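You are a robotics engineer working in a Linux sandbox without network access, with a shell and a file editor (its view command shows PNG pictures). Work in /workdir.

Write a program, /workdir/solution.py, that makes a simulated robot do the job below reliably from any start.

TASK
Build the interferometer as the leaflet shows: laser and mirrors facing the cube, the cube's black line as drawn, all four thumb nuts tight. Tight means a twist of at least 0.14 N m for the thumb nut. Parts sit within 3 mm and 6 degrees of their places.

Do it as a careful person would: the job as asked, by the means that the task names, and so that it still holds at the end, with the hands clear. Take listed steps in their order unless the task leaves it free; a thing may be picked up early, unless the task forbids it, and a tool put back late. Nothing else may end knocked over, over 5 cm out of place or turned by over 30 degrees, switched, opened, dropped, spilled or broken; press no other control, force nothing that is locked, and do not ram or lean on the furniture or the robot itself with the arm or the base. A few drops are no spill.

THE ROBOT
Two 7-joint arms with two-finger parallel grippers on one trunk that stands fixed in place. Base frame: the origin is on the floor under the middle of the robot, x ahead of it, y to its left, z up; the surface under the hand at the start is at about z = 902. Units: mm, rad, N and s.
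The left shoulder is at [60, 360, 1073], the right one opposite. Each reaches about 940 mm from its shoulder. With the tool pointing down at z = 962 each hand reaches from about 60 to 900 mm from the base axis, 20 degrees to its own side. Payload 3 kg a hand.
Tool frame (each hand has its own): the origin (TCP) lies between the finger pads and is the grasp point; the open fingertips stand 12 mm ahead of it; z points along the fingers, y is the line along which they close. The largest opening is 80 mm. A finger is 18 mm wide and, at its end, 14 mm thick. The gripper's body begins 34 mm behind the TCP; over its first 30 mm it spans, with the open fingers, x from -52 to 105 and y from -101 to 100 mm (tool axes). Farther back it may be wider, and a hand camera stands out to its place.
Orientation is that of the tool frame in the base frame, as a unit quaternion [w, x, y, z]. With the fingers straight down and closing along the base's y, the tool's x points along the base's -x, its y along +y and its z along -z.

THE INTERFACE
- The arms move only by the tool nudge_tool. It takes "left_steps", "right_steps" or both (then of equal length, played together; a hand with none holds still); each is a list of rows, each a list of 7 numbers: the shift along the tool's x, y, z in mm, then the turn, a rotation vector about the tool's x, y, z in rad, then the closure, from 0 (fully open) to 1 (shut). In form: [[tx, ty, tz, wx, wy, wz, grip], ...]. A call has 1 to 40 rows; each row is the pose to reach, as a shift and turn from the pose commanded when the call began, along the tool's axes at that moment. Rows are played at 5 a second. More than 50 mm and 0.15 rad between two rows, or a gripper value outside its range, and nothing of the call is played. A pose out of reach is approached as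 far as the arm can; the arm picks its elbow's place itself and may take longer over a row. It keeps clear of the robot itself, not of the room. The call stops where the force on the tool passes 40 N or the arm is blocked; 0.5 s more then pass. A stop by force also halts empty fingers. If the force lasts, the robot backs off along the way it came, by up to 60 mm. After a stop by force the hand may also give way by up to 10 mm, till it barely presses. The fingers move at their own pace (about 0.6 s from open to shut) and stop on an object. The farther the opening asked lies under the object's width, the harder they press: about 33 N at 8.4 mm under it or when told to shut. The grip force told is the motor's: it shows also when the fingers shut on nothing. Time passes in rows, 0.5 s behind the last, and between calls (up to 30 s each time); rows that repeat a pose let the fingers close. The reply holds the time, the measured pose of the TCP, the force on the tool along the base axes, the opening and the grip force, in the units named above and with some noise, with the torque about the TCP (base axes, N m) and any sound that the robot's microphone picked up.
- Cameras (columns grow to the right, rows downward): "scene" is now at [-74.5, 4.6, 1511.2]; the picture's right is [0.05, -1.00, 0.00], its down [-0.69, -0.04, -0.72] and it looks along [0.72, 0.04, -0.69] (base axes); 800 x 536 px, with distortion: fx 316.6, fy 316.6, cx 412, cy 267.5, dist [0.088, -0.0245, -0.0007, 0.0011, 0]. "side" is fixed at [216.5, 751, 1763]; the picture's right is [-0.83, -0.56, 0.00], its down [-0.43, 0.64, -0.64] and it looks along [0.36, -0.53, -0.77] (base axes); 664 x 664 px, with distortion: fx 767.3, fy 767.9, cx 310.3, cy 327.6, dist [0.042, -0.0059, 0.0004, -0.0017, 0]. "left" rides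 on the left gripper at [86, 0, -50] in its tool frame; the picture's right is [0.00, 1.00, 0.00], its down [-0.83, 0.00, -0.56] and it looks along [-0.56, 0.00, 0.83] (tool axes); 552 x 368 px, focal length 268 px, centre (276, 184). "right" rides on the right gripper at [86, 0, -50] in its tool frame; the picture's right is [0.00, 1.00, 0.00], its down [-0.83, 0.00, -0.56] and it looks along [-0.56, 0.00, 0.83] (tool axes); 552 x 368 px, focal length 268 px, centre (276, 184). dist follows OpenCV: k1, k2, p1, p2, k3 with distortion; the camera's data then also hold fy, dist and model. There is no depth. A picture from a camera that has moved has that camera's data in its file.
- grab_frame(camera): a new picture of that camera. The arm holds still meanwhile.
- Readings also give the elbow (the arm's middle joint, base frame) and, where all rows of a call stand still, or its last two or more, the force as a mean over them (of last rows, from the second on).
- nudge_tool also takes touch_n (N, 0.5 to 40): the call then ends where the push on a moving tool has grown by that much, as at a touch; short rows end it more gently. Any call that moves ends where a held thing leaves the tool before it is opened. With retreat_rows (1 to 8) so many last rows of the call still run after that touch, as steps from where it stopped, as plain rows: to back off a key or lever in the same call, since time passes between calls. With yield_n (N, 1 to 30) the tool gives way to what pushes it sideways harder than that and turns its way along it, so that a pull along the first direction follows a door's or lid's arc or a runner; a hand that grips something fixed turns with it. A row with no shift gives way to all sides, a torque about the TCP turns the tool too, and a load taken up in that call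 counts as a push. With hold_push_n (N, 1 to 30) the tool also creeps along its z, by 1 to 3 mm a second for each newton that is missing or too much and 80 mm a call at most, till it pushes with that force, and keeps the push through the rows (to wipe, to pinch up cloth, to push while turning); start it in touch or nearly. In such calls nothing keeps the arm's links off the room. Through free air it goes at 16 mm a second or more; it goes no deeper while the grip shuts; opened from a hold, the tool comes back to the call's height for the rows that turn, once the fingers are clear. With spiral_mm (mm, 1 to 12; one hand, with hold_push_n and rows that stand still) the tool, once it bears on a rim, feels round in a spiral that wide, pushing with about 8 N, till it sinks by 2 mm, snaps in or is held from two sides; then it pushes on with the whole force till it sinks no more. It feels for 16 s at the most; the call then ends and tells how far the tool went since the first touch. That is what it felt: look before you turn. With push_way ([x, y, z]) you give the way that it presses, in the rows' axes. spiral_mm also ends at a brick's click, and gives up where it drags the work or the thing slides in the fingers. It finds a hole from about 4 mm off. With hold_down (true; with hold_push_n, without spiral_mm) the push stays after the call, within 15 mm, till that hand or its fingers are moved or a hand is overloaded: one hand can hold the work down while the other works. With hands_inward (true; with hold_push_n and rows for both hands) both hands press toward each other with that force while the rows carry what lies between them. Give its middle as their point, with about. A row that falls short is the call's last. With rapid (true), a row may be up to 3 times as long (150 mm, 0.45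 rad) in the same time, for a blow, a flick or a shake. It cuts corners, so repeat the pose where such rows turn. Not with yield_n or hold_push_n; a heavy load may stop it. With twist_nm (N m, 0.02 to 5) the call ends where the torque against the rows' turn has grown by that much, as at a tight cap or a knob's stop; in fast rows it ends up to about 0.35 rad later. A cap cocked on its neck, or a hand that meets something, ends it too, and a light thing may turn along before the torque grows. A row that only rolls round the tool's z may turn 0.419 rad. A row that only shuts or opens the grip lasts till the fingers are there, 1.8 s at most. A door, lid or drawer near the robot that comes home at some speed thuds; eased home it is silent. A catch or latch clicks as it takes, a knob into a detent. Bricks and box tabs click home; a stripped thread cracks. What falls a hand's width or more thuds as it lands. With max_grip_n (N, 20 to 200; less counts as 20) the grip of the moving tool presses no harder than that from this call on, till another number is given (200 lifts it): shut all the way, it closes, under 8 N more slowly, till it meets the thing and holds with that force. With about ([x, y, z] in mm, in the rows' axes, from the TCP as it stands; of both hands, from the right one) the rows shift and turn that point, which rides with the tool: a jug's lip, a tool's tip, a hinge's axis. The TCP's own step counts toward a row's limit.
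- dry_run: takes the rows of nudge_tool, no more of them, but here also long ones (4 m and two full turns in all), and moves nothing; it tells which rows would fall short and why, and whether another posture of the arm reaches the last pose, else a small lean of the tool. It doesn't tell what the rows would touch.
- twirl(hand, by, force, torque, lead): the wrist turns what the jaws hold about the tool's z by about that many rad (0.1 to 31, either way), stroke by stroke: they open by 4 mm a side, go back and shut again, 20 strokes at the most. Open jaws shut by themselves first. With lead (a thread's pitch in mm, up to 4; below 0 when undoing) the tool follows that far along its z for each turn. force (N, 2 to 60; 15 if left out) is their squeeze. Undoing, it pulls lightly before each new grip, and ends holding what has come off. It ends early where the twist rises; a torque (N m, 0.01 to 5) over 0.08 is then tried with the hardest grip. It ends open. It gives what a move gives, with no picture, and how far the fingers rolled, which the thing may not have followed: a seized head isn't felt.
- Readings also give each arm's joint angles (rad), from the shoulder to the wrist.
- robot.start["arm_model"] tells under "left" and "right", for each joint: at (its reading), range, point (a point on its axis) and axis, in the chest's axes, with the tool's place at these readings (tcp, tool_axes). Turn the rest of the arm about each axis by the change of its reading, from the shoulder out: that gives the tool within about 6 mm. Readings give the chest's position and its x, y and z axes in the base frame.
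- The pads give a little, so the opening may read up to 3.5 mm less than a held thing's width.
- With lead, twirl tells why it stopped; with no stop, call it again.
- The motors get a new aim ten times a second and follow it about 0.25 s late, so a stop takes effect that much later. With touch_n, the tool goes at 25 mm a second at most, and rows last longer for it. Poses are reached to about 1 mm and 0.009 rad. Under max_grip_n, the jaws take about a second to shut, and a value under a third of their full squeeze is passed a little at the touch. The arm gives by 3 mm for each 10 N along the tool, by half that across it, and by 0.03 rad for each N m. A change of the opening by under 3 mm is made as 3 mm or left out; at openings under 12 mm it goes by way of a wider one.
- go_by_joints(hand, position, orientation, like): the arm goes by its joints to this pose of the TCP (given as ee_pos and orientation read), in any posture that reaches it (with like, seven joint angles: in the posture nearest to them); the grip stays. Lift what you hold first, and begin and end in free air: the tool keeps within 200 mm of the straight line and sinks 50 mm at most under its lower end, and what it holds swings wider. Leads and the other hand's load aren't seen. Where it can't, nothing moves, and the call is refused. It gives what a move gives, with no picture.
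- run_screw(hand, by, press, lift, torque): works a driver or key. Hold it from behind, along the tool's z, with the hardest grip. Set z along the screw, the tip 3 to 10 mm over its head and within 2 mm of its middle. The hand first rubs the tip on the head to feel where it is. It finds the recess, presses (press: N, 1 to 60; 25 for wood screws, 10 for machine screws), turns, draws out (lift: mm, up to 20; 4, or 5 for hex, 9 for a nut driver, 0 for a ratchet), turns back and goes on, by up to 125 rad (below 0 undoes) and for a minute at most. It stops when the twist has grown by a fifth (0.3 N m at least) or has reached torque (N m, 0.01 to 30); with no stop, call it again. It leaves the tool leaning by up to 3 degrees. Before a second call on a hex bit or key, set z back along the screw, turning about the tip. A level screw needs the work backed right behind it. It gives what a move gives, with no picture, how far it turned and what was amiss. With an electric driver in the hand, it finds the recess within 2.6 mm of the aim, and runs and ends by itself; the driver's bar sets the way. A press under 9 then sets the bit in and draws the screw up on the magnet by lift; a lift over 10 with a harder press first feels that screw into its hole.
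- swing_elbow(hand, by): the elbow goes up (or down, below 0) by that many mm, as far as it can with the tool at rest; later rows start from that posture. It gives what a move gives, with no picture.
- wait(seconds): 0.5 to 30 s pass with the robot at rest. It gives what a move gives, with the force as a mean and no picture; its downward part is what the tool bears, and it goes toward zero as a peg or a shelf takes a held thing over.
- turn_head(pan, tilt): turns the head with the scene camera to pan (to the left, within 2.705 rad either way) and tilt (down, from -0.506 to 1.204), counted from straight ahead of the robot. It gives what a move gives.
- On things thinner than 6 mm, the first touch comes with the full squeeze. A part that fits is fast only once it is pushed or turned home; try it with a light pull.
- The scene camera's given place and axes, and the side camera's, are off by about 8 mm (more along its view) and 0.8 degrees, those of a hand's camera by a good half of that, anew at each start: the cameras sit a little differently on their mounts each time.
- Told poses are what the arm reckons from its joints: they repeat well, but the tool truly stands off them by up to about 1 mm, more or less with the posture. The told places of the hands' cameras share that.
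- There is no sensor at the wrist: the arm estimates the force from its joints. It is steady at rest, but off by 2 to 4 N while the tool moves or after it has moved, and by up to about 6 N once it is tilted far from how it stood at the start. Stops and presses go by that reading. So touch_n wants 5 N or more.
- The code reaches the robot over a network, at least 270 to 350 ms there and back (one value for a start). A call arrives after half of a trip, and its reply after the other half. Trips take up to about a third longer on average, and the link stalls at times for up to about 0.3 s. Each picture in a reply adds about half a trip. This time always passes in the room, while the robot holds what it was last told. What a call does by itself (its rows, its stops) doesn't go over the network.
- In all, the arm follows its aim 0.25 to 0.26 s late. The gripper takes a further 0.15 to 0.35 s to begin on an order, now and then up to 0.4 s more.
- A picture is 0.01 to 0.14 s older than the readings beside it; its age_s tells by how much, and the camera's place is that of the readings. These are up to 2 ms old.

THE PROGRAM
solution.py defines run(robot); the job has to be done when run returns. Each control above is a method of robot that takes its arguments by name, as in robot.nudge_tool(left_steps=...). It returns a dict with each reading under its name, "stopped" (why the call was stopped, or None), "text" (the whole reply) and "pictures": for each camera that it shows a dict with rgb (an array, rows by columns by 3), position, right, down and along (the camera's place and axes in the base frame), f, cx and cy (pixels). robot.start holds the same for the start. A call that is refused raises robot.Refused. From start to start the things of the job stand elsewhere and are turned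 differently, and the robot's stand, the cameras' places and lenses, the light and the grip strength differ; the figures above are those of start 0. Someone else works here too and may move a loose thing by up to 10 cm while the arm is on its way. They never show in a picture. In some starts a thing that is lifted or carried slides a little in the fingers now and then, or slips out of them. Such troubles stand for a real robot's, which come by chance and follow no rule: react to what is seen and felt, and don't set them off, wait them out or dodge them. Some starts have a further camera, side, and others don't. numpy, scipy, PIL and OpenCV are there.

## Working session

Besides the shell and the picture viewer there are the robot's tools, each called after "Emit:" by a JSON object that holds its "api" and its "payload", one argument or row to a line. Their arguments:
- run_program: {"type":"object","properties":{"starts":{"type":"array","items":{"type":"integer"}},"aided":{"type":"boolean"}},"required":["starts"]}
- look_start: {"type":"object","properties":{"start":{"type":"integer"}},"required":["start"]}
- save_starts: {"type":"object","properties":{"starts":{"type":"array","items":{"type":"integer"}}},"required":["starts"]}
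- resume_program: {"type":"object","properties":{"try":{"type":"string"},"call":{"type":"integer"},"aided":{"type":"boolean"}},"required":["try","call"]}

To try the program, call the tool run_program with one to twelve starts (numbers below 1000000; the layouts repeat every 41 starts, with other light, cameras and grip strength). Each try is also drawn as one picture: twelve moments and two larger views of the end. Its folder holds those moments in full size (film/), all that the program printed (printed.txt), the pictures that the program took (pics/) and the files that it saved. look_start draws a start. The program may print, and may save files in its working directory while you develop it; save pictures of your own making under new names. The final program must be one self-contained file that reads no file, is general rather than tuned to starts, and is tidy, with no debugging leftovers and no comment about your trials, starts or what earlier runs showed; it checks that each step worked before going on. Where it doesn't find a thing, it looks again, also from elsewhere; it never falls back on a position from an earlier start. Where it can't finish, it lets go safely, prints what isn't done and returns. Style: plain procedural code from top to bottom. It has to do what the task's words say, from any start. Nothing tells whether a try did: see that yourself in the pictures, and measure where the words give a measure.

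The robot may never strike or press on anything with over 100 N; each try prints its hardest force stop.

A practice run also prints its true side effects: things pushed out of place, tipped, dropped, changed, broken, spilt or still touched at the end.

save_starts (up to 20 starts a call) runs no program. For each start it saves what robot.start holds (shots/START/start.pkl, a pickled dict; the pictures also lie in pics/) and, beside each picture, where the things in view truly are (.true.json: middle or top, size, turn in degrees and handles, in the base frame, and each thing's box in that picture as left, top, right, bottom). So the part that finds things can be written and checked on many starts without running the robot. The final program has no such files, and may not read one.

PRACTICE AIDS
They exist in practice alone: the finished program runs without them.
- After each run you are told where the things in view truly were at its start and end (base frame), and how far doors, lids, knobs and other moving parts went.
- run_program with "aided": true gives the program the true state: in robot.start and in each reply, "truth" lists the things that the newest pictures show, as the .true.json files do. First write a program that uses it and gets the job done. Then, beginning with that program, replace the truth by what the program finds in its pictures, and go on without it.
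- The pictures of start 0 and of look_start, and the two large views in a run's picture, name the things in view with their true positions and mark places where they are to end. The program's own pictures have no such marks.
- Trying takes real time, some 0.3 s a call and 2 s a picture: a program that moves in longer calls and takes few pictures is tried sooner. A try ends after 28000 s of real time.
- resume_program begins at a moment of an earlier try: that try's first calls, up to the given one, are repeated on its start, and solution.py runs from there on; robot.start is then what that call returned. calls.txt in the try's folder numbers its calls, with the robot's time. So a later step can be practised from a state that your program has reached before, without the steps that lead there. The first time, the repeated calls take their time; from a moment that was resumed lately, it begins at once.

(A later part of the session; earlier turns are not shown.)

```bash
cd /workdir; cat src/p3.py src/p4.py
```

```text
# Pictures and edge fitting

def finger_model(width):
    half = width / 2
    return make_model(mirrored((-10, 10, half - .5, half + 15, -12, 13), [1])
                      + mirrored((-12, 12, half + 5, half + 30, -34, -8), [1]), spacing=100.)


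def told_camera(picture):
    axes = np.array([picture['right'], picture['down'], picture['along']]).T
    return frame(Rotation.from_matrix(axes).as_matrix(), picture['position'])


def make_view(picture, camera, screens=(), **more):
    """A picture without distortion, prepared for edge search. Screens are (model, pose) pairs that hide things."""
    rgb = np.ascontiguousarray(picture['rgb'])
    f, centre = picture['f'], np.array([picture['cx'], picture['cy']]) - .5
    if np.any(picture.get('dist', 0)):
        lens = np.array([[f, 0, centre[0]], [0, picture.get('fy', f), centre[1]], [0, 0, 1]])
        plain = np.array([[f, 0, centre[0]], [0, f, centre[1]], [0, 0, 1]])
        rgb = cv2.undistort(rgb, lens, np.array(picture['dist'], float), None, plain)
    image = np.sqrt(rgb.astype(np.float32) + 8) * 9.24
    grey = image.mean(2, keepdims=True)
    return dict(rgb=rgb, image=grey + .7 * (image - grey), camera=camera, f=f, centre=centre, screens=list(screens), **more)


def project(view, points):
    """Pixels of points given in the camera's frame."""
    return points[..., :2] / np.maximum(points[..., 2:], 1.) * view['f'] + view['centre']


def sample(image, pixel, method=cv2.INTER_LINEAR):
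    pixel = pixel.astype(np.float32)
    return cv2.remap(image, pixel[..., 0], pixel[..., 1], method, borderMode=cv2.BORDER_REPLICATE)


def in_picture(view, points):
    place = carry(inv(view['camera']), points)
    pixel = project(view, place)
    return (place[..., 2] > 20) & (pixel > 4).all(-1) & (pixel < np.array(view['rgb'].shape[1::-1]) - 5).all(-1)


def unhidden(view, points, others=()):
    """Which points of the room the view shows past its screens and other (model, pose) pairs."""
    shown = in_picture(view, points)
    eye = view['camera'][:3, 3]
    for model, pose in list(others) + view['screens']:
        rays, middle = unit(points - eye), carry(pose, model['middle']) - eye
        near = shown & (norm(np.cross(rays, middle), axis=1) < model['radius'])
        if near.any():
            shown[near] = ~blocked(model, carry(inv(pose), points[near]), carry(inv(pose), eye))
    return shown


def visible_edges(model, pose, view, others=()):
    """The model's edge samples that the view shows."""
    eye = carry(inv(pose), view['camera'][:3, 3])
    rows = [model['edges']]
    for axis, centre, radius, low, high in model['rods']:
        offset = np.delete(eye, axis) - centre
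        opening = np.arccos(min(radius / max(norm(offset), 1e-6), 1.))
        levels = np.arange(low + 1, high - .5, 2.)
        for angle in np.arctan2(offset[1], offset[0]) + np.array([-opening, opening]):
            radial = np.insert([np.cos(angle), np.sin(angle)], axis, 0)
            points = np.insert(np.array(centre, float), axis, 0) + radius * radial + np.outer(levels, EYE[axis])
            rows.append(np.c_[points, np.tile(np.r_[EYE[axis], radial, radial, OUTLINE], (len(levels), 1))])
    rows = np.vstack(rows)
    sight = unit(eye - rows[:, :3])
    face1, face2, sort = (sight * rows[:, 6:9]).sum(1), (sight * rows[:, 9:12]).sum(1), rows[:, 12]
    keep = np.where(sort == CONVEX, np.maximum(face1, face2) > .05, (np.minimum(face1, face2) > .15) | (sort == OUTLINE))
    rows = rows[keep & (abs((sight * rows[:, 3:6]).sum(1)) < .96)]
    lifted = carry(pose, rows[:, :3] + .3 * (rows[:, 6:9] + rows[:, 9:12]))
    return rows[unhidden(view, lifted, [(model, pose)] + list(others))]


def edge_pixels(rows, to_camera, view):
    """Pixels of edge samples and the edges' unit normals in the picture."""
    pixel = project(view, carry(to_camera, rows[:, :3]))
    along = unit(project(view, carry(to_camera, rows[:, :3] + .1 * rows[:, 3:6])) - pixel)
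    return pixel, along[:, ::-1] * [-1, 1]


def match_edges(view, pixel, normal, is_line, reach):
    """The best step of brightness or colour (or thin dark line) across each edge sample: offset and strength."""
    steps = np.arange(-reach - 2, reach + 2.1, .5)
    across = pixel[:, None] + steps[:, None] * normal[:, None]
    along = normal[:, None, ::-1] * [-1, 1]
    profile = np.mean([sample(view['image'], across + k * along, cv2.INTER_CUBIC) for k in range(-2, 3)], 0)
    step = norm(profile[:, 5:-1] + profile[:, 4:-2] - profile[:, 2:-4] - profile[:, 1:-5], axis=2) / 2
    dip = (profile[:, 6:] + profile[:, :-6] - 2 * profile[:, 3:-3])[..., 1:].mean(2)
    response = np.where(is_line[:, None], dip, step)
    before, at, after = response[:, :-2], response[:, 1:-1], response[:, 2:]
    strength = np.where((at >= before) & (at > after), np.maximum(at, 0), 0)
    offset = steps[4:-4] + np.clip(.25 * (before - after) / np.minimum(before - 2 * at + after, -1e-6), -.5, .5)
    best = (np.sqrt(strength) * np.exp(-1.4 * (offset / reach) ** 2)).argmax(1)[:, None]
    return np.take_along_axis(offset, best, 1)[:, 0], np.take_along_axis(strength, best, 1)[:, 0]


def spread(shift, rise, tilt, spin):
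    return np.array([shift, shift, rise, tilt, tilt, spin])


FIXED = spread(1e-3, 1e-3, 1e-5, 1e-5)
ARM_WOBBLE = spread(.4, .4, .0012, .0012)
STEADY = spread(.15, .15, .0007, .0007)


def fit(bodies, views, reaches, others=(), wobble=ARM_WOBBLE, mount=FIXED):
    """Move bodies and cameras until the bodies' edges lie on the edges in the views.

    A body is (model, pose, pivot, spread): it may move about the pivot frame by about its spread. Each camera may
    move by the wobble, and all together on their mount. Reaches are the search widths in pixels, one a round.
    """
    count = len(bodies)
    stiffness = np.concatenate([body[3] for body in bodies] + [wobble] * len(views) + [mount]) ** -2.
    state = np.zeros((count + len(views) + 1, 6))

    def current():
        return ([pivot @ twist_to_frame(x) @ inv(pivot) @ pose for (_, pose, pivot, _), x in zip(bodies, state)],
                [view['camera'] @ twist_to_frame(state[-1]) @ twist_to_frame(x) for view, x in zip(views, state[count:])])

    for reach in reaches:
        poses, cameras = current()
        matches = []
        for b, v in itertools.product(range(count), range(len(views))):
            rest = [(bodies[k][0], poses[k]) for k in range(count) if k != b] + list(others)
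            rows = visible_edges(bodies[b][0], poses[b], dict(views[v], camera=cameras[v]), rest)
            if len(rows):
                pixel, normal = edge_pixels(rows, inv(cameras[v]) @ poses[b], views[v])
                offset, strength = match_edges(views[v], pixel, normal, rows[:, 12] == LINE, reach)
                matches.append((b, v, rows[:, :3], pixel + offset[:, None] * normal, normal, strength))
        for tolerance in max(reach / 4, .4) * np.array([2, 1.4, 1, 1]):
            matrix, vector = np.diag(stiffness), -stiffness * state.ravel()
            seen, matched = np.zeros(count), np.zeros(count)
            for b, v, points, goal, normal, strength in matches:
                place = carry(inv(cameras[v]) @ poses[b], points)
                miss = ((goal - project(views[v], place)) * normal).sum(1)
                slope = np.c_[normal, -(normal * place[:, :2]).sum(1) / place[:, 2]] * views[v]['f'] / place[:, 2:]
                to_pivot = inv(bodies[b][2]) @ cameras[v]
                pull = slope @ to_pivot[:3, :3].T
                by_camera = -np.c_[slope, np.cross(place, slope)]
                jacobian = np.c_[pull, np.cross(carry(to_pivot, place) - state[b, :3], pull), by_camera, by_camera]
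                weight = strength ** 2 / (strength ** 2 + 36) / (1 + (miss / tolerance) ** 2) ** 1.5 / (2 * tolerance) ** 2
                index = (6 * np.array([b, count + v, len(state) - 1])[:, None] + np.arange(6)).ravel()
                matrix[np.ix_(index, index)] += jacobian.T @ (jacobian * weight[:, None])
                vector[index] += jacobian.T @ (miss * weight)
                seen[b] += len(miss)
                matched[b] += (strength ** 2 / (strength ** 2 + 9) * (abs(miss) < .8)).sum()
            state += np.linalg.solve(matrix, vector).reshape(-1, 6)
            poses, cameras = current()
    return dict(poses=poses, cameras=cameras, mount=twist_to_frame(state[-1]), seen=seen, support=matched / np.maximum(seen, 20))


def guess_plate(views, around, span):
    """Match the light plate, mats and leaflet against the dark table in a top view of the pictures."""
    step = 4.
    xs, ys = np.arange(-220 - span, 240 + span, step), np.arange(-500 - span, 550 + span, step)
    margin = int(span / step)
    local = grid(xs, ys, [0])[:, :, 0]
    pattern = np.zeros(local.shape[:2], np.float32)
    for x0, x1, y0, y1 in MAT_AREAS + [PLATE_AREA, (185, 300, -185, 235)]:
        pattern[(local[..., 0] > x0) & (local[..., 0] < x1) & (local[..., 1] > y0) & (local[..., 1] < y1)] = 1
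    best = (0., around)
    for yaw in np.radians(np.arange(-9, 9.1, 1.5)):
        pose = around @ upright(0, 0, 0, yaw)
        points = carry(pose, local - 6 * UP)
        total, number = 0, 0
        for view in views:
            shown = in_picture(view, points)
            grey = sample(view['rgb'], project(view, carry(inv(view['camera']), points))).mean(2)
            total, number = total + shown * (np.minimum(grey / np.percentile(grey[shown], 80), 1) - .6), number + shown
        top = (total / np.maximum(number, 1)).astype(np.float32)
        score = cv2.matchTemplate(top, pattern[margin:-margin, margin:-margin], cv2.TM_CCOEFF_NORMED)
        i, j = np.unravel_index(score.argmax(), score.shape)
        if score[i, j] > best[0]:
            best = (score[i, j], pose @ upright((i - margin) * step, (j - margin) * step, 0))
    return best


# Moving the arms

DOWN = np.diag([-1., 1., -1.])


def command(name, **arguments):
    reply = getattr(world['robot'], name)(**arguments)
    world['reading'].update({key: value for key, value in reply.items() if key.startswith(HANDS)})
    return reply


def tool(hand):
    w, x, y, z = world['reading'][hand + '_orientation']
    return frame(Rotation.from_quat([x, y, z, w]).as_matrix(), world['reading'][hand + '_ee_pos'])


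def opening(hand):
    return world['reading'][hand + '_width']


def posture(hand, poses):
    """For tool poses: the last joint's angle from the middle of its range, and the room left to the arm's limits."""
    shoulder, middle, half_range = world['arms'][hand]
    along = poses[..., :3, 2]
    flange = poses[..., :3, 3] - 207 * along - shoulder
    forearm = unit(flange)
    for _ in range(3):
        side = unit(forearm - along * dot(forearm, along))
        wrist = flange - 88 * side
        span = norm(wrist, axis=-1, keepdims=True)
        out = wrist / span
        dip = .21 + np.arccos(np.clip((393 ** 2 + span ** 2 - 327 ** 2) / (2 * 393 * span), -1, 1))
        forearm = out * np.cos(dip) - unit(UP - out * out[..., 2:]) * np.sin(dip)
    roll = wrap(np.arctan2(-dot(side, poses[..., :3, 1]), -dot(side, poses[..., :3, 0])) - middle)
    bend = np.arccos(np.clip(dot(forearm, along), -1, 1))
    room = np.min([712 - span, span - 240, 100 * (half_range - .2 - abs(roll)), 100 * (bend - .3)], 0)
    return roll[..., 0], room[..., 0]


def tilt_and_yaw(pose):
    tilt = swing(-UP, pose[:3, 2])
    return tilt, yaw_of(turn(-tilt) @ pose[:3, :3] @ DOWN)


def tool_pose(place, yaw, tilt=(0, 0, 0)):
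    return frame(turn(tilt) @ turn([0, 0, yaw]) @ DOWN, place)


def path(hand, start, goal, stride=35.):
    """Poses along the straight way to the goal, turning the way round that the wrist allows."""
    (tilt0, yaw0), (tilt1, yaw1) = tilt_and_yaw(start), tilt_and_yaw(goal)
    shift = goal[:3, 3] - start[:3, 3]
    for spin in sorted(wrap(yaw1 - yaw0) + np.array([0, -2, 2]) * np.pi, key=abs):
        count = int(max(norm(shift) / stride, (abs(spin) + norm(tilt1 - tilt0)) / .125)) + 1
        poses = np.array([tool_pose(start[:3, 3] + k * shift, yaw0 + k * spin, tilt0 + k * (tilt1 - tilt0))
                          for k in np.linspace(0, 1, count + 1)])
        if abs(np.diff(posture(hand, poses)[0])).max() < 2:
            break
    return poses[1:]


def play(hand, poses, **options):
    """Send poses to the arm. Returns why it stopped early, or None."""
    for first in range(0, len(poses), 20):
        base = inv(tool(hand))
        rows = [frame_to_twist(base @ pose).tolist() + [world['closure'][hand]] for pose in poses[first:first + 20]]
        stopped = command('nudge_tool', **{hand + '_steps': rows}, **options)['stopped']
        if stopped:
            return stopped
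    return None


def shift(hand, steps, **options):
    """Shift the tool by steps along the base axes. Axes with no step stay where they are."""
    for first in range(0, len(steps), 40):
        rows = (np.array(steps[first:first + 40]) - (steps[first - 1] if first else 0)) @ tool(hand)[:3, :3]
        rows = [[*row, 0., 0., 0., world['closure'][hand]] for row in rows.tolist()]
        stopped = command('nudge_tool', **{hand + '_steps': rows}, **options)['stopped']
        if stopped:
            return stopped
    return None


def skeleton(hand, angles):
    """The places and axes of an arm's joints, and its tool's pose, at these joint angles."""
    arm = world['arm model'][hand]
    pose, places, axes = world['chest'], [], []
    for point, axis, change in zip(arm['point'], arm['axis'], angles - arm['at']):
        places.append(carry(pose, point))
        axes.append(pose[:3, :3] @ axis)
        rotation = turn(np.multiply(change, axis))
        pose = pose @ frame(rotation, point - rotation @ point)
    return np.array(places), np.array(axes), pose @ frame(np.transpose(arm['tool_axes']), arm['tcp'])


def joints_for(hand, angles, goal):
    """Joint angles that reach a near goal with the least change, and the way they can change with the tool at rest."""
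    for _ in range(3):
        places, axes, pose = skeleton(hand, angles)
        jacobian = np.c_[np.cross(axes, pose[:3, 3] - places) / 1000, axes].T
        miss = np.r_[(goal - pose)[:3, 3] / 1000, cv2.Rodrigues(goal[:3, :3] @ pose[:3, :3].T)[0].ravel()]
        angles = angles + jacobian.T @ np.linalg.solve(jacobian @ jacobian.T + 1e-5 * np.eye(6), miss)
    return angles, np.linalg.svd(jacobian)[2][-1]


def arm_is_free(hand, angles):
    """Whether the joints keep off their limits and the arm keeps off the bench's corner posts."""
    low, high = np.transpose(world['arm model'][hand]['range'])
    places, axes, _ = skeleton(hand, angles)
    shoulder, elbow, wrist = places[0], places[3], places[5]
    spine = [elbow + 55 * axes[3], elbow - 55 * axes[3], places[2], (shoulder + places[2]) / 2, *np.linspace(elbow, wrist, 7)]
    gaps = np.maximum(abs(carry(inv(world['plate']), spine)[:, None, :2] - POSTS) - POST_RADIUS, 0)
    return (abs(angles - (low + high) / 2) < (high - low) / 2 - .07).all() and norm(gaps, axis=2).min() > 82


def forecast(hand, angles, poses):
    """How many of the poses the arm can follow from these joint angles, and how awkward it stands by then."""
    count = 0
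    for pose in poses:
        following = joints_for(hand, angles, pose)[0]
        if not arm_is_free(hand, following):
            break
        angles, count = following, count + 1
    return count, abs(angles[2])


def arrange_elbow(hand, poses):
    """Swing the elbow, if need be, to where the arm can follow most of the poses. Returns how many that are."""
    angles = np.array(world['reading'][hand + '_joint angles'])
    count, awkward = forecast(hand, angles, poses)
    if count == len(poses) and awkward < 1:
        return count
    here, modelled = tool(hand), skeleton(hand, angles)[2]
    best = (100 * count - awkward + .3, count, [])
    for side in (1, -1):
        chain, way = [angles], side * joints_for(hand, angles, modelled)[1]
        for _ in range(14):
            following, onward = joints_for(hand, chain[-1] + .3 * way, modelled)
            if not arm_is_free(hand, following) and arm_is_free(hand, chain[-1]):
                break
            chain, way = chain + [following], onward * np.sign(onward @ way)
            count, awkward = forecast(hand, following, poses)
            best = max(best, (100 * count - awkward - .02 * len(chain), count, chain[1:]), key=lambda option: option[0])
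    x, y, z, w = Rotation.from_matrix(here[:3, :3]).as_quat()
    for following in best[2]:
        command('go_by_joints', hand=hand, position=here[:3, 3].tolist(), orientation=[w, x, y, z], like=following.tolist())
    return best[1]


def move(hand, goal, stride=35.):
    """Go straight to the goal through free air."""
    poses = path(hand, tool(hand), goal, stride)
    while len(poses):
        count = arrange_elbow(hand, poses)
        stopped = play(hand, poses[:count]) if count else 'no room for the arm'
        miss = frame_to_twist(inv(poses[count - 1]) @ tool(hand))
        if stopped or norm(miss[:3]) > 12 or norm(miss[3:]) > .08:
            raise RuntimeError(f'the {hand} hand did not arrive ({stopped})')
        poses = poses[count:]


def set_jaws(hand, width):
    world['closure'][hand] = float(np.clip(1 - width / 80, 0, 1))
    command('nudge_tool', **{hand + '_steps': [[0., 0., 0., 0., 0., 0., world['closure'][hand]]]})


def snapshot(hand):
    picture = command('grab_frame', camera=hand)['pictures'][hand]
    pose = tool(hand)
    return make_view(picture, pose @ world['mount'][hand], [(finger_model(opening(hand)), pose)], hand=hand, tool=pose)


def azimuth(hand, point):
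    way = point - world['arms'][hand][0]
    return np.arctan2(way[1], way[0])


def side_of(hand):
    return 1 if hand == 'left' else -1


def other_hand(hand):
    return HANDS[hand == 'left']


def parking(hand):
    place = carry(world['plate'], [-130, 25 + 450 * side_of(hand), 310])
    return tool_pose(place, azimuth(hand, place))
```

```bash
cd /workdir; cat src/p5.py src/p6.py
```

```text
# Keeping clear of things

MAP_CORNER, MAP_SIZE = np.array([-520, -700]), (1150, 1450)
MARGINS = (1.5, 3, 5, 8, 14)


def skin(boxes, spacing):
    """Points on the faces of boxes."""
    points = []
    for box in np.reshape(boxes, (-1, 3, 2)):
        block = grid(*[np.linspace(low, high, int((high - low) / spacing) + 2) for low, high in box]).reshape(-1, 3)
        points.append(block[(block[:, :, None] == box).any((1, 2))])
    return np.vstack(points)


HAND_BODY = np.vstack(
    [skin([(-23, 23, -103, 103, -60, -33), (-54, -23, -18, 18, -86, -45), (73, 114, -17, 17, -86, -46)], 8),
     skin([(-32, 32, -103, 103, -106, -68), (32, 73, -17, 17, -106, -68)], 14)]
    + [circle(2, (0, 0), 99, level, 30)[0] for level in range(-270, -119, 30)])
FINGER = skin([(-9.5, 9.5, 0, 15, -9, 12), (-11, 11, 3, 21, -21, -13), (-12, 12, 7, 28, -33, -25)], 5)


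def hand_points(width):
    finger = FINGER + [0, width / 2, 0]
    return np.vstack([finger, finger * [1, -1, 1], HAND_BODY])


def within(area, x, y):
    return (x > area[0]) & (x < area[1]) & (y > area[2]) & (y < area[3])


def ground_level(x, y):
    """The height of table, mats and plate in the plate's frame."""
    on_mat = within(MAT_AREAS[0], x, y) | within(MAT_AREAS[1], x, y)
    return np.where(within(PLATE_AREA, x, y), 0., np.where(on_mat, MAT_LEVEL, TABLE_LEVEL))


def solids(*without):
    """Everything that stands on the bench as (model, pose) pairs."""
    found = [(thing['model'], thing['pose']) for thing in world['things']
             if thing['pose'] is not None and not any(thing is other for other in without)]
    return found + ([(RACK, world['rack'])] if world['rack'] is not None else [])


def surroundings(*without):
    """Everything that can hide a part from a camera."""
    return solids(*without) + [(LEAFLET, world['leaflet'] @ LEAFLET_LEAN), (PLATE_BODY, world['plate'])]


def height_maps(*without):
    """For each margin, how high the hand has to stay above each place of the bench."""
    x, y = np.ogrid[:MAP_SIZE[0], :MAP_SIZE[1]]
    x, y = x + MAP_CORNER[0], y + MAP_CORNER[1]
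    ground = ground_level(x, y).astype(np.float32)
    height = np.full(MAP_SIZE, -50, np.float32)
    for area, level in FURNITURE:
        height[within(area, x, y)] = level
    to_leaflet = inv(world['leaflet']) @ world['plate']
    behind, beside = [row[0] * x + row[1] * y + row[3] for row in to_leaflet[:2]]
    slope = np.minimum((behind + 1) * LEAFLET_LEAN[2, 2] / LEAFLET_LEAN[0, 2], 262) + TABLE_LEVEL
    height = np.where(within(LEAFLET_AREA, behind, beside), slope, height).astype(np.float32)
    for model, pose in solids(*without) + [(PLATE, world['plate'])]:
        for piece in model['pieces']:
            points = carry(inv(world['plate']) @ pose, piece)
            cells = np.round(points[:, :2] - MAP_CORNER).astype(np.int32)
            low, high = np.clip([cells.min(0), cells.max(0) + 1], 0, MAP_SIZE)
            patch = height[low[0]:high[0], low[1]:high[1]]
            if patch.size:
                outline = cv2.convexHull(np.ascontiguousarray((cells - low)[:, ::-1], np.int32))
                covered = cv2.fillConvexPoly(np.zeros(patch.shape, np.uint8), outline, 1) > 0
                patch[covered] = np.maximum(patch[covered], points[:, 2].max())
    maps = []
    for margin in MARGINS:
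        disc = cv2.getStructuringElement(cv2.MORPH_ELLIPSE, (2 * int(margin) + 1,) * 2)
        maps.append(np.maximum(cv2.dilate(height, disc) + margin * .7, cv2.dilate(ground, disc) + 2))
    return maps


def clearance(maps, poses, points):
    """For each pose, the widest margin that points riding with it keep from everything (0 if they touch)."""
    poses = (inv(world['plate']) @ np.reshape(poses, (-1, 4, 4))).astype(np.float32)
    result = np.zeros(len(poses))
    for first in range(0, len(poses), 200):
        some = poses[first:first + 200]
        moved = some[:, :3, :3] @ points.T.astype(np.float32) + some[:, :3, 3:]
        row, column = [np.clip(moved[:, k] - MAP_CORNER[k] + .5, 0, MAP_SIZE[k] - 1).astype(np.int32) for k in (0, 1)]
        cell = row * MAP_SIZE[1] + column
        for margin, height in zip(MARGINS, maps):
            result[first:first + 200][(moved[:, 2] > height.ravel()[cell]).all(1)] = margin
    return result


def travel(hand, goal, load=None):
    """Go to the goal over everything on the bench. A load is a held thing."""
    start, points = tool(hand), hand_points(opening(hand))
    if load:
        points = np.vstack([points, carry(load['held'], load['model']['edges'][:, :3])])
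    maps = height_maps(load)
    best = (0, None)
    options = itertools.product((None, 0, 30, 70, 130), *[(0, 50, 120, 220, -70)] * 2)
    for lift, *pulls in sorted(options, key=lambda o: -1 if o[0] is None else 2 * o[0] + abs(o[1]) + abs(o[2])):
        stops = [start, goal]
        if lift is not None:
            for end, pull in zip((start, goal), pulls):
                way = azimuth(hand, end[:3, 3])
                rise = max(start[2, 3], goal[2, 3]) + lift - end[2, 3]
                stops.insert(-1, upright(-pull * np.cos(way), -pull * np.sin(way), rise) @ end)
        elif any(pulls):
            continue
        poses = np.vstack([path(hand, a, b, 12.) for a, b in zip(stops, stops[1:])])
        if posture(hand, poses)[1].min() < min(0, *posture(hand, np.array([start, goal]))[1]) - 3:
            continue
        from_ends = np.minimum(*[norm((poses - end)[:, :3] @ [[100, 0], [0, 100], [0, 0], [1, 1]], axis=1).max(1) for end in (start, goal)])
        worst = (clearance(maps, poses, points) + np.maximum(MARGINS[-1] - from_ends / 3, 0)).min()
        if worst > best[0]:
            best = (worst, stops)
        if worst >= MARGINS[-1]:
            break
    if best[1] is None:
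        raise RuntimeError(f'no free way for the {hand} hand')
    for previous, stop in zip(best[1], best[1][1:]):
        if not np.allclose(previous, stop, atol=.01):
            move(hand, stop, 25. if load else 40.)


def viewpoint(hand, target, distance, yaw, pitch, maps):
    """The free tool pose most like the wished one that has the target in the middle of the camera's picture.

    The yaw counts from the arm's own direction, the pitch from fingers straight down. Returns cost and pose.
    """
    changes = grid(np.arange(-12, 12) * np.pi / 12, np.arange(-.6, .85, .1) - pitch, [1, .85, 1.2]).reshape(-1, 3)
    heading = azimuth(hand, target) + yaw
    poses = np.array([frame(turn([0, 0, heading + a]) @ turn([0, -pitch - b, 0]) @ DOWN) for a, b, _ in changes])
    aims = carry(world['mount'][hand], np.outer(changes[:, 2] * distance, [0, -.1, 1]))
    poses[:, :3, 3] = target - (poses[:, :3, :3] @ aims[:, :, None])[:, :, 0]
    cost = .5 * abs(changes[:, 0]) + abs(changes[:, 1]) + 2 * abs(changes[:, 2] - 1)
    order = [k for k in np.argsort(cost) if posture(hand, poses[k])[1] > 5 and leaves_room(hand, poses[k])]
    for k in order:
        eye = (poses[k] @ world['mount'][hand])[:3, 3]
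        to_leaflet = inv(world['leaflet'] @ LEAFLET_LEAN)
        hidden = blocked(LEAFLET, carry(to_leaflet, target[None]), carry(to_leaflet, eye))[0]
        if not hidden and clearance(maps, poses[k], hand_points(80))[0] >= MARGINS[-1]:
            return cost[k], poses[k]
    return np.inf, None


def leaves_room(hand, poses):
    """Whether tool poses stay on their side of the other, parked hand."""
    other = parking(other_hand(hand))[:3, 3]
    return side_of(hand) * (poses[..., 1, 3] - other[1]) > 170


def take_turn(hand):
    """Park the other hand, so that this one has the bench to itself."""
    other = other_hand(hand)
    if norm(tool(other)[:3, 3] - parking(other)[:3, 3]) > 20:
        travel(other, parking(other))


def look(hand, target, distance, yaw=0., pitch=-.2):
    """Take a picture of a place with the empty hand. Returns a list with the view, empty if there is none to be had."""
    pose = viewpoint(hand, target, distance, yaw, pitch, height_maps())[1]
    if pose is None:
        return []
    take_turn(hand)
    if world['closure'][hand] > 0:
        set_jaws(hand, 80)
    travel(hand, pose)
    return [snapshot(hand)]


# Planning how to take a part and where to put it

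OPEN_TO_TAKE, OPEN_TO_LEAVE = 14, 8
PAD = grid(np.linspace(-8, 8, 5), [1], np.linspace(-5, 11, 5)).reshape(-1, 3)


def holds(model):
    """The ways to hold a part: tool poses in its frame, the widths gripped, and how insecure each way is."""
    if 'holds' not in model:
        found = []
        for axis, width, centres in model['grips']:
            hand = hand_points(width + 2)
            for centre, side, angle in itertools.product(centres, (1, -1), np.radians(np.arange(0, 360, 7.5))):
                across = side * EYE[axis]
                along = turn(angle * across) @ -EYE[axis - 1]
                pose = frame(np.c_[np.cross(across, along), across, along], centre - 3 * along)
                if not inside(model, carry(pose, hand), .5).any():
                    contact = inside(model, carry(pose, PAD * [1, width / 2 - 2, 1])).mean()
                    lever = norm(np.cross(across, model.get('meets', centre_of_mass(model)) - centre))
                    found.append((pose, width, .5 * (1 - contact) + .008 * lever))
        model['holds'] = [np.array(column) for column in zip(*found)]
    return model['holds']


def hold_costs(hand, model, pose, maps, slack, tilt_cost, wanted=True):
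    """For each hold, what it costs with the part at this pose, and which of the part's look-alike poses suits it best."""
    tools, widths, _ = holds(model)
    alike = np.array([pose @ upright(0, 0, 0, 2 * np.pi * k / model['turns']) for k in range(model['turns'])])
    poses = alike[:, None] @ tools
    tilt = np.arccos(np.clip(-poses[..., 2, 2], -1, 1))
    roll, room = posture(hand, poses)
    room = np.minimum(room, posture(hand, raised(poses, 80))[1])
    usable = (tilt < 1.15) & (room > 0) & leaves_room(hand, poses) & wanted
    margin = np.zeros(tilt.shape)
    for width in set(widths):
        chosen = usable & (widths == width)
        margin[chosen] = clearance(maps, poses[chosen], hand_points(min(width + slack, 80)))
    cost = tilt_cost * tilt + 1 / np.maximum(margin, 1) + .3 * np.maximum(1 - room / 25, 0) + .03 * abs(roll)
    cost[margin == 0] = np.inf
    return cost.min(0), alike[cost.argmin(0)]


def make_plan(hand, thing, taking, leaving, final):
    """The cheapest hold for both ends of a move."""
    tools, widths, insecure = holds(thing['model'])
    cost = taking[0] + leaving[0] + insecure
    k = cost.argmin()
    return dict(cost=cost[k], hand=hand, thing=thing, index=k, hold=tools[k], width=widths[k], start=taking[1][k],
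                end=leaving[1][k], final=final)


def free_spots(model, maps, near):
    """A few places of flat and free ground where a part can be set down: near a point, and where both hands reach."""
    local = grid(np.arange(-320, 180, 15), np.arange(-420, 480, 15), [0]).reshape(-1, 3)
    local[:, 2] = ground_level(local[:, 0], local[:, 1])
    ring = np.vstack([circle(2, (0, 0), share * model['radius'] + 4, 0, 16)[0] for share in (.3, .6, .9)])
    around = local[:, None] + ring
    flat = (ground_level(around[..., 0], around[..., 1]) == local[:, 2:]).all(1)
    spots = carry(world['plate'], local[flat])
    spots = spots[clearance(maps, [frame(EYE, spot) for spot in spots], 1.4 * ring + 5 * UP) >= MARGINS[-1]]
    chosen = []
    for wish in [near] + list(carry(world['plate'], [(-200, 25, 0), (-60, 300, 0), (-60, -250, 0), (-80, 170, 0), (-80, -120, 0)])):
        apart = [spot for spot in spots if all(norm(spot - other) > 60 for other in chosen)]
        chosen += sorted(apart, key=lambda spot: norm(spot - wish))[:1]
    return chosen


def plan_move(thing, target):
    """Plan to bring a thing to its target, or else to set it down where it can be taken better."""
    model, maps = thing['model'], height_maps(thing)
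    taking = {hand: hold_costs(hand, model, thing['pose'], maps, OPEN_TO_TAKE, .5) for hand in HANDS}
    placing = {hand: hold_costs(hand, model, target, maps, OPEN_TO_LEAVE, 1.5) for hand in HANDS}
    plans = [make_plan(hand, thing, taking[hand], placing[hand], True) for hand in HANDS]
    ideal = min((placing[hand][0] + holds(model)[2]).min() for hand in HANDS)
    if min(plan['cost'] for plan in plans) > ideal + 1.1:
        middle = carry(thing['pose'], model['middle'])
        for spot, yaw in itertools.product(free_spots(model, maps, middle), np.arange(0, 2 * np.pi / model['turns'], np.pi / 4)):
            between = resting(model, turn([0, 0, yaw]), spot)
            onward = min(make_plan(hand, thing, hold_costs(hand, model, between, maps, OPEN_TO_TAKE, .5, placing[hand][0] < ideal + .3),
                                   placing[hand], True)['cost'] for hand in HANDS)
            for hand in HANDS:
                leaving = hold_costs(hand, model, between, maps, OPEN_TO_LEAVE, .5, taking[hand][0] < np.inf)
                plans.append(make_plan(hand, thing, taking[hand], (leaving[0] + onward - .3, leaving[1]), False))
    return min(plans, key=lambda plan: plan['cost'])


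def plan_set_down(plan):
    """Change a plan so that the thing that is held goes to a free spot."""
    hand, thing, model = plan['hand'], plan['thing'], plan['thing']['model']
    maps, options = height_maps(thing), []
    for spot, yaw in itertools.product(free_spots(model, maps, tool(hand)[:3, 3]), np.arange(12) * np.pi / 6):
        for pose in (plan['end'], plan['start']):
            end = resting(model, turn([0, 0, yaw]) @ pose[:3, :3], spot)
            goal = end @ inv(thing['held'])
            if posture(hand, raised(goal, 80))[1] > 0 and clearance(maps, goal, hand_points(plan['width'] + OPEN_TO_LEAVE))[0]:
                options.append((norm(goal - tool(hand)) + 300 * (1 - end[2, 2]) + 30 * abs(posture(hand, goal)[0]), end))
    return dict(plan, final=False, end=min(options, key=lambda option: option[0])[1] if options else plan['start'])
```

```bash
cd /workdir; cat src/p7.py
```

```text
# Finding the plate and the parts

def fit_plate(hand, views):
    """Fit the plate's place and the hand camera's seat together. Returns the share of plate edges that match."""
    result = fit([(PLATE, world['plate'], world['plate'], spread(20, 15, .004, .05))], views, (16, 12, 8, 5, 3, 2, 2),
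                 wobble=ARM_WOBBLE / 2, mount=spread(7, 7, .008, .008))
    world['plate'] = result['poses'][0]
    world['mount'][hand] = world['mount'][hand] @ result['mount']
    for view in views:
        view['camera'] = view['tool'] @ world['mount'][hand]
    return result['support'][0]


def fit_leaflet(views):
    """Find the leaflet's place. Returns the share of its edges that match."""
    shifts = grid(np.arange(-24, 49, 3.), np.arange(-72, 73, 3.), [0]).reshape(-1, 3)
    poses = [world['plate'] @ BEHIND_PLATE @ upright(0, 0, 0, yaw) for yaw in np.arange(-.12, .121, .015)]
    scores = np.array([edge_scores(LEAFLET, pose @ LEAFLET_LEAN, shifts, views) for pose in poses])
    i, j = np.unravel_index(scores.argmax(), scores.shape)
    pose = upright(*shifts[j]) @ poses[i]
    result = fit([(LEAFLET, pose @ LEAFLET_LEAN, pose, spread(4, .5, .001, .02))], views, (4, 3, 2))
    world['leaflet'] = result['poses'][0] @ inv(LEAFLET_LEAN)
    return result['support'][0]


def log_colour(rgb):
    logs = np.log(rgb.astype(np.float32) + 4)
    return np.stack([np.log(rgb.mean(-1) + 4), logs[..., 0] - logs[..., 1], logs[..., 1] - logs[..., 2]], -1).astype(np.float32)


def table_brightness(view):
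    """How bright the black table is in a picture, judged from whatever ground it shows."""
    if 'table' not in view:
        local = grid(np.arange(*WORK_AREA[:2], 9.), np.arange(*WORK_AREA[2:], 9.), [0]).reshape(-1, 3)
        local[:, 2] = ground_level(local[:, 0], local[:, 1])
        local = local[unhidden(view, carry(world['plate'], local))]
        pixel = project(view, carry(inv(view['camera']) @ world['plate'], local))
        grey = log_colour(sample(view['rgb'], pixel[None]))[0, :, 0] if len(local) else np.log([60.])
        view['table'] = np.median(grey - 1.2 * (local[:, 2] > TABLE_LEVEL)) if len(local) else grey[0]
    return view['table']


def has_colour(name, colours):
    """How well log colours (brightness counted from the table's) fit a named colour, from 0 to 1."""
    low, high = np.array(COLOURS[name]).T
    return np.clip(.5 + np.minimum(colours - low, high - colours) / [.3, .06, .08], 0, 1).min(-1)


def colour_share(model, pose, views, others=()):
    """The share of the model's body that has its colour in the views."""
    points = grid(*[np.linspace(a + 1.5, b - 1.5, 7) for a, b in zip(model['corners'].min(0), model['corners'].max(0))])
    points = carry(pose, points.reshape(-1, 3)[inside(model, points.reshape(-1, 3), -1.)])
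    shares = [[0.]]
    for view in views:
        pixel = project(view, carry(inv(view['camera']), points[unhidden(view, points, others)]))
        if len(pixel):
            colours = log_colour(sample(view['rgb'], pixel[None]))[0] - [table_brightness(view), 0, 0]
            shares.append(has_colour(model['colour'], colours))
    return np.concatenate(shares).mean()


def find_blobs(views, others=()):
    """Places where the ground looks covered by something unknown, the clearest first: (strength, place, colours)."""
    step = 3.
    local = grid(np.arange(*WORK_AREA[:2], step), np.arange(*WORK_AREA[2:], step), [0])[:, :, 0]
    local[..., 2] = level = ground_level(local[..., 0], local[..., 1])
    points = carry(world['plate'], local)
    patch = np.ones((3, 3), np.uint8)
    plain = cv2.dilate(level, patch, iterations=2) == cv2.erode(level, patch, iterations=2)
    plain &= ~within(np.add(LEAFLET_AREA, [-9, 25, -6, 6]), *np.moveaxis(carry(inv(world['leaflet']), points), 2, 0)[:2])
    heat, weights, looks = np.zeros(level.shape), np.zeros(level.shape), []
    for view in views:
        shown = unhidden(view, points.reshape(-1, 3), others).reshape(level.shape)
        shown = cv2.erode(shown.astype(np.uint8), patch, iterations=2) > 0
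        top = sample(cv2.GaussianBlur(view['rgb'], (0, 0), 1), project(view, carry(inv(view['camera']), points)))
        colours = log_colour(np.where(level[..., None] == MAT_LEVEL, top, cv2.medianBlur(top, 5)))
        unlike = np.zeros(level.shape)
        for ground in (TABLE_LEVEL, MAT_LEVEL, 0):
            region = shown & plain & (level == ground)
            if region.sum() < 100:
                continue
            usual = np.median(colours[region], 0)
            for tolerance in (.45, .25):
                trust = (region * np.exp(-(((colours - usual) / [tolerance, .06, .08]) ** 2).sum(2))).astype(np.float32)
                smooth = cv2.blur(np.dstack([colours * trust[..., None], trust]), (35, 35))
                usual = (smooth[..., :3] + .01 * usual) / (smooth[..., 3:] + .01)
            unlike[region] = norm((colours - usual) / [.3 if ground == MAT_LEVEL else .45, .12, .16], axis=2)[region]
        sight = view['camera'][:3, 3] - points
        weight = shown * plain * np.exp(-(norm(sight, axis=2) / 400) ** 2) * (sight[..., 2] > .4 * norm(sight, axis=2))
        heat += weight * np.minimum(unlike, 1.5) ** 2
        weights += weight
        looks.append((weight, colours - [table_brightness(view), 0, 0]))
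    heat = cv2.GaussianBlur(heat, (0, 0), 2) / (cv2.GaussianBlur(weights, (0, 0), 2) + .1)
    blobs = []
    for i, j in np.argwhere((heat == cv2.dilate(heat, np.ones((11, 11)))) & (heat > .3) & (weights > 0)):
        shares = {name: sum(weight[i, j] * has_colour(name, colours[i, j]) for weight, colours in looks) / weights[i, j]
                  for name in COLOURS}
        blobs.append((heat[i, j], points[i, j], shares))
    return sorted(blobs, key=lambda blob: -blob[0])


def edge_maps(view):
    """For eight directions, how clearly the picture has an edge across that direction near each pixel."""
    if 'edge maps' not in view:
        smooth = cv2.GaussianBlur(view['image'], (0, 0), .8)
        dx, dy = cv2.Sobel(smooth, -1, 1, 0) / 8, cv2.Sobel(smooth, -1, 0, 1) / 8
        slopes = np.array([norm(dx * np.cos(a) + dy * np.sin(a), axis=2) for a in np.arange(8) * np.pi / 8], np.float32)
        clear = np.maximum(slopes - 1.5 * np.roll(slopes, 4, 0), 0)
        layers = [cv2.GaussianBlur(cv2.dilate(layer / (layer + 3), np.ones((3, 3))), (0, 0), 1) for layer in clear]
        view['edge maps'] = np.array([layer - .5 * cv2.blur(layer, (21, 21)) for layer in layers], np.float16)
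    return view['edge maps']


def edge_scores(model, pose, shifts, views, others=()):
    """How well the model's edges meet edges in the views at each of the shifts from a pose."""
    total, count = np.zeros(len(shifts)), 20
    for view in views:
        rows = visible_edges(model, pose, view, others)
        rows = rows[::len(rows) // 80 + 1]
        to_camera = inv(view['camera'])
        normal = edge_pixels(rows, to_camera @ pose, view)[1]
        layer = np.round(np.arctan2(normal[:, 1], normal[:, 0]) * 8 / np.pi).astype(int) % 8
        pixel = project(view, carry(to_camera @ pose, rows[:, :3]) + (shifts @ to_camera[:3, :3].T)[:, None])
        column, row = [np.clip(pixel[..., k] + .5, 0, view['rgb'].shape[1 - k] - 1).astype(int) for k in (0, 1)]
        total += edge_maps(view)[layer, row, column].sum(1, dtype=float)
        count += len(rows)
    return total / count


def rests(model):
    """The rotations in which a part can lie on flat ground, upright first."""
    if 'rests' not in model:
        hull, centre, downs = ConvexHull(model['corners']), centre_of_mass(model), [-UP]
        for *normal, offset in hull.equations:
            foot = centre - np.multiply(normal, np.dot(normal, centre) + offset)
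            alike = [turn([0, 0, k * 2 * np.pi / model['turns']]) @ normal for k in range(model['turns'])]
            if (hull.equations[:, :3] @ foot + hull.equations[:, 3]).max() < 1e-6 and np.inner(alike, downs).max() < .98:
                downs.append(np.array(normal))
        model['rests'] = [turn(swing(down, -UP)) for down in downs]
    return model['rests']


def resting(model, rotation, place):
    """The pose of a turned model that stands on the ground with its middle over a place."""
    pose = frame(rotation, place - rotation @ model['middle'])
    local = carry(inv(world['plate']) @ pose, model['corners'])
    ground = ground_level(*carry(inv(world['plate']), place)[:2])
    return raised(pose, ground - local[:, 2].min())


def loose_body(model, pose, shift=4., rise=1., tilt=.04):
    middle = carry(pose, model['middle'])
    pivot = upright(middle[0], middle[1], carry(pose, model['corners'])[:, 2].min())
    return model, pose, pivot, spread(shift, rise, tilt, .15)


def nearest_views(views, place, count=4):
    shown = [view for view in views if unhidden(view, place + grid([-15, 15], [-15, 15], [15]).reshape(-1, 3)).sum() > 2]
    return sorted(shown, key=lambda view: norm(view['camera'][:3, 3] - place))[:count]


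def search(model, place, views, rotations, others=()):
    """The best pose of a model that rests near a place in one of the rotations. Returns its score and the pose."""
    span = 9 + .8 * model['radius']
    shifts = grid(*[np.arange(-span, span + 1, 3.)] * 2, [0]).reshape(-1, 3)
    shifts = shifts[norm(shifts, axis=1) < span]
    tries = []
    for rotation in rotations:
        period = 2 * np.pi / (model.get('turns', 1) if abs(rotation[2, 2]) > .99 else 1)
        for yaw in np.arange(0, period, min(4.5 / model['radius'], .27)):
            pose = resting(model, turn([0, 0, yaw]) @ rotation, place)
            scores = edge_scores(model, pose, shifts, views, others)
            tries.append((scores.max(), resting(model, pose[:3, :3], place + shifts[scores.argmax()])))
    best = (0., None)
    for _, pose in sorted(tries, key=lambda item: -item[0])[:3 + len(rotations)]:
        result = fit([loose_body(model, pose)], views, (4, 3, 2), others)
        score = result['support'][0]
        if 'colour' in model:
            score *= min(.4 + colour_share(model, result['poses'][0], views, others), 1)
        if score > best[0]:
            best = (score, result['poses'][0])
    return best


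def add_rack(views, place):
    """Look for the rack with its three cells near a place."""
    score, pose = search(FULL_RACK, place, views, [EYE], surroundings())
    if score < .5:
        return
    cells = [thing for kind in ('lens cell', 'mirror cell') for thing in world['things'] if thing['kind'] == kind]
    options = []
    for rack in (pose, pose @ upright(0, 0, 0, np.pi)):
        poses = [rack @ upright(x, 0, RACK_FLOOR) for x in RACK_SLOTS]
        options.append((min(colour_share(cell['model'], at, views, [(RACK, rack)]) for cell, at in zip(cells, poses)), rack, poses))
    share, rack, poses = max(options, key=lambda option: option[0])
    note('rack', score, share)  # DEV
    if share > .15:
        world['rack'] = rack
        for cell, at in zip(cells, poses):
            cell['pose'] = at


def missing(kind):
    return [thing for thing in world['things'] if thing['kind'] == kind and thing['pose'] is None]


def is_taken(points):
    """Whether a known thing stands on most of the points."""
    return any(inside(model, carry(inv(pose), points), 3.).mean() > .25 for model, pose in solids())


def accept(score, kind, pose):
    """Give a pose to a missing thing of this kind, unless another thing stands there."""
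    if missing(kind) and not is_taken(carry(pose, MODELS[kind]['edges'][:, :3])):
        missing(kind)[0].update(pose=pose, score=score)


def identify(views, lost_at=None):
    """Search the views for the things whose places aren't known. What was lost may lie any way up."""
    doubtful, blobs = [], find_blobs(views, surroundings())
    if lost_at is not None:
        blobs = sorted(blobs, key=lambda blob: norm(blob[1] - lost_at) / 150 - blob[0])[:12]
    for _, place, shares in blobs:
        near = nearest_views(views, place)
        if world['rack'] is None and shares['red'] + shares['blue'] > .1:
            add_rack(near, place)
        coloured = max(shares[name] for name in ('red', 'blue', 'orange', 'brass', 'green')) > .5
        guesses = []
        for kind, model in MODELS.items():
            likely = shares[model['colour']] > .15 or (model['colour'] in ('white', 'slate') and not coloured)
            if likely and missing(kind) and not is_taken(place + grid([0], [0], [3, 8])[0, 0]):
                score, pose = search(model, place, near, rests(model)[:1 if lost_at is None else None], surroundings())
                guesses += [(score, kind, pose)] * bool(score > .5)
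        doubtful += guesses
        if guesses and max(guess[0] for guess in guesses) > .72:
            accept(*max(guesses, key=lambda guess: guess[0]))
    for guess in sorted(doubtful, key=lambda guess: -guess[0]):
        accept(*guess)
```

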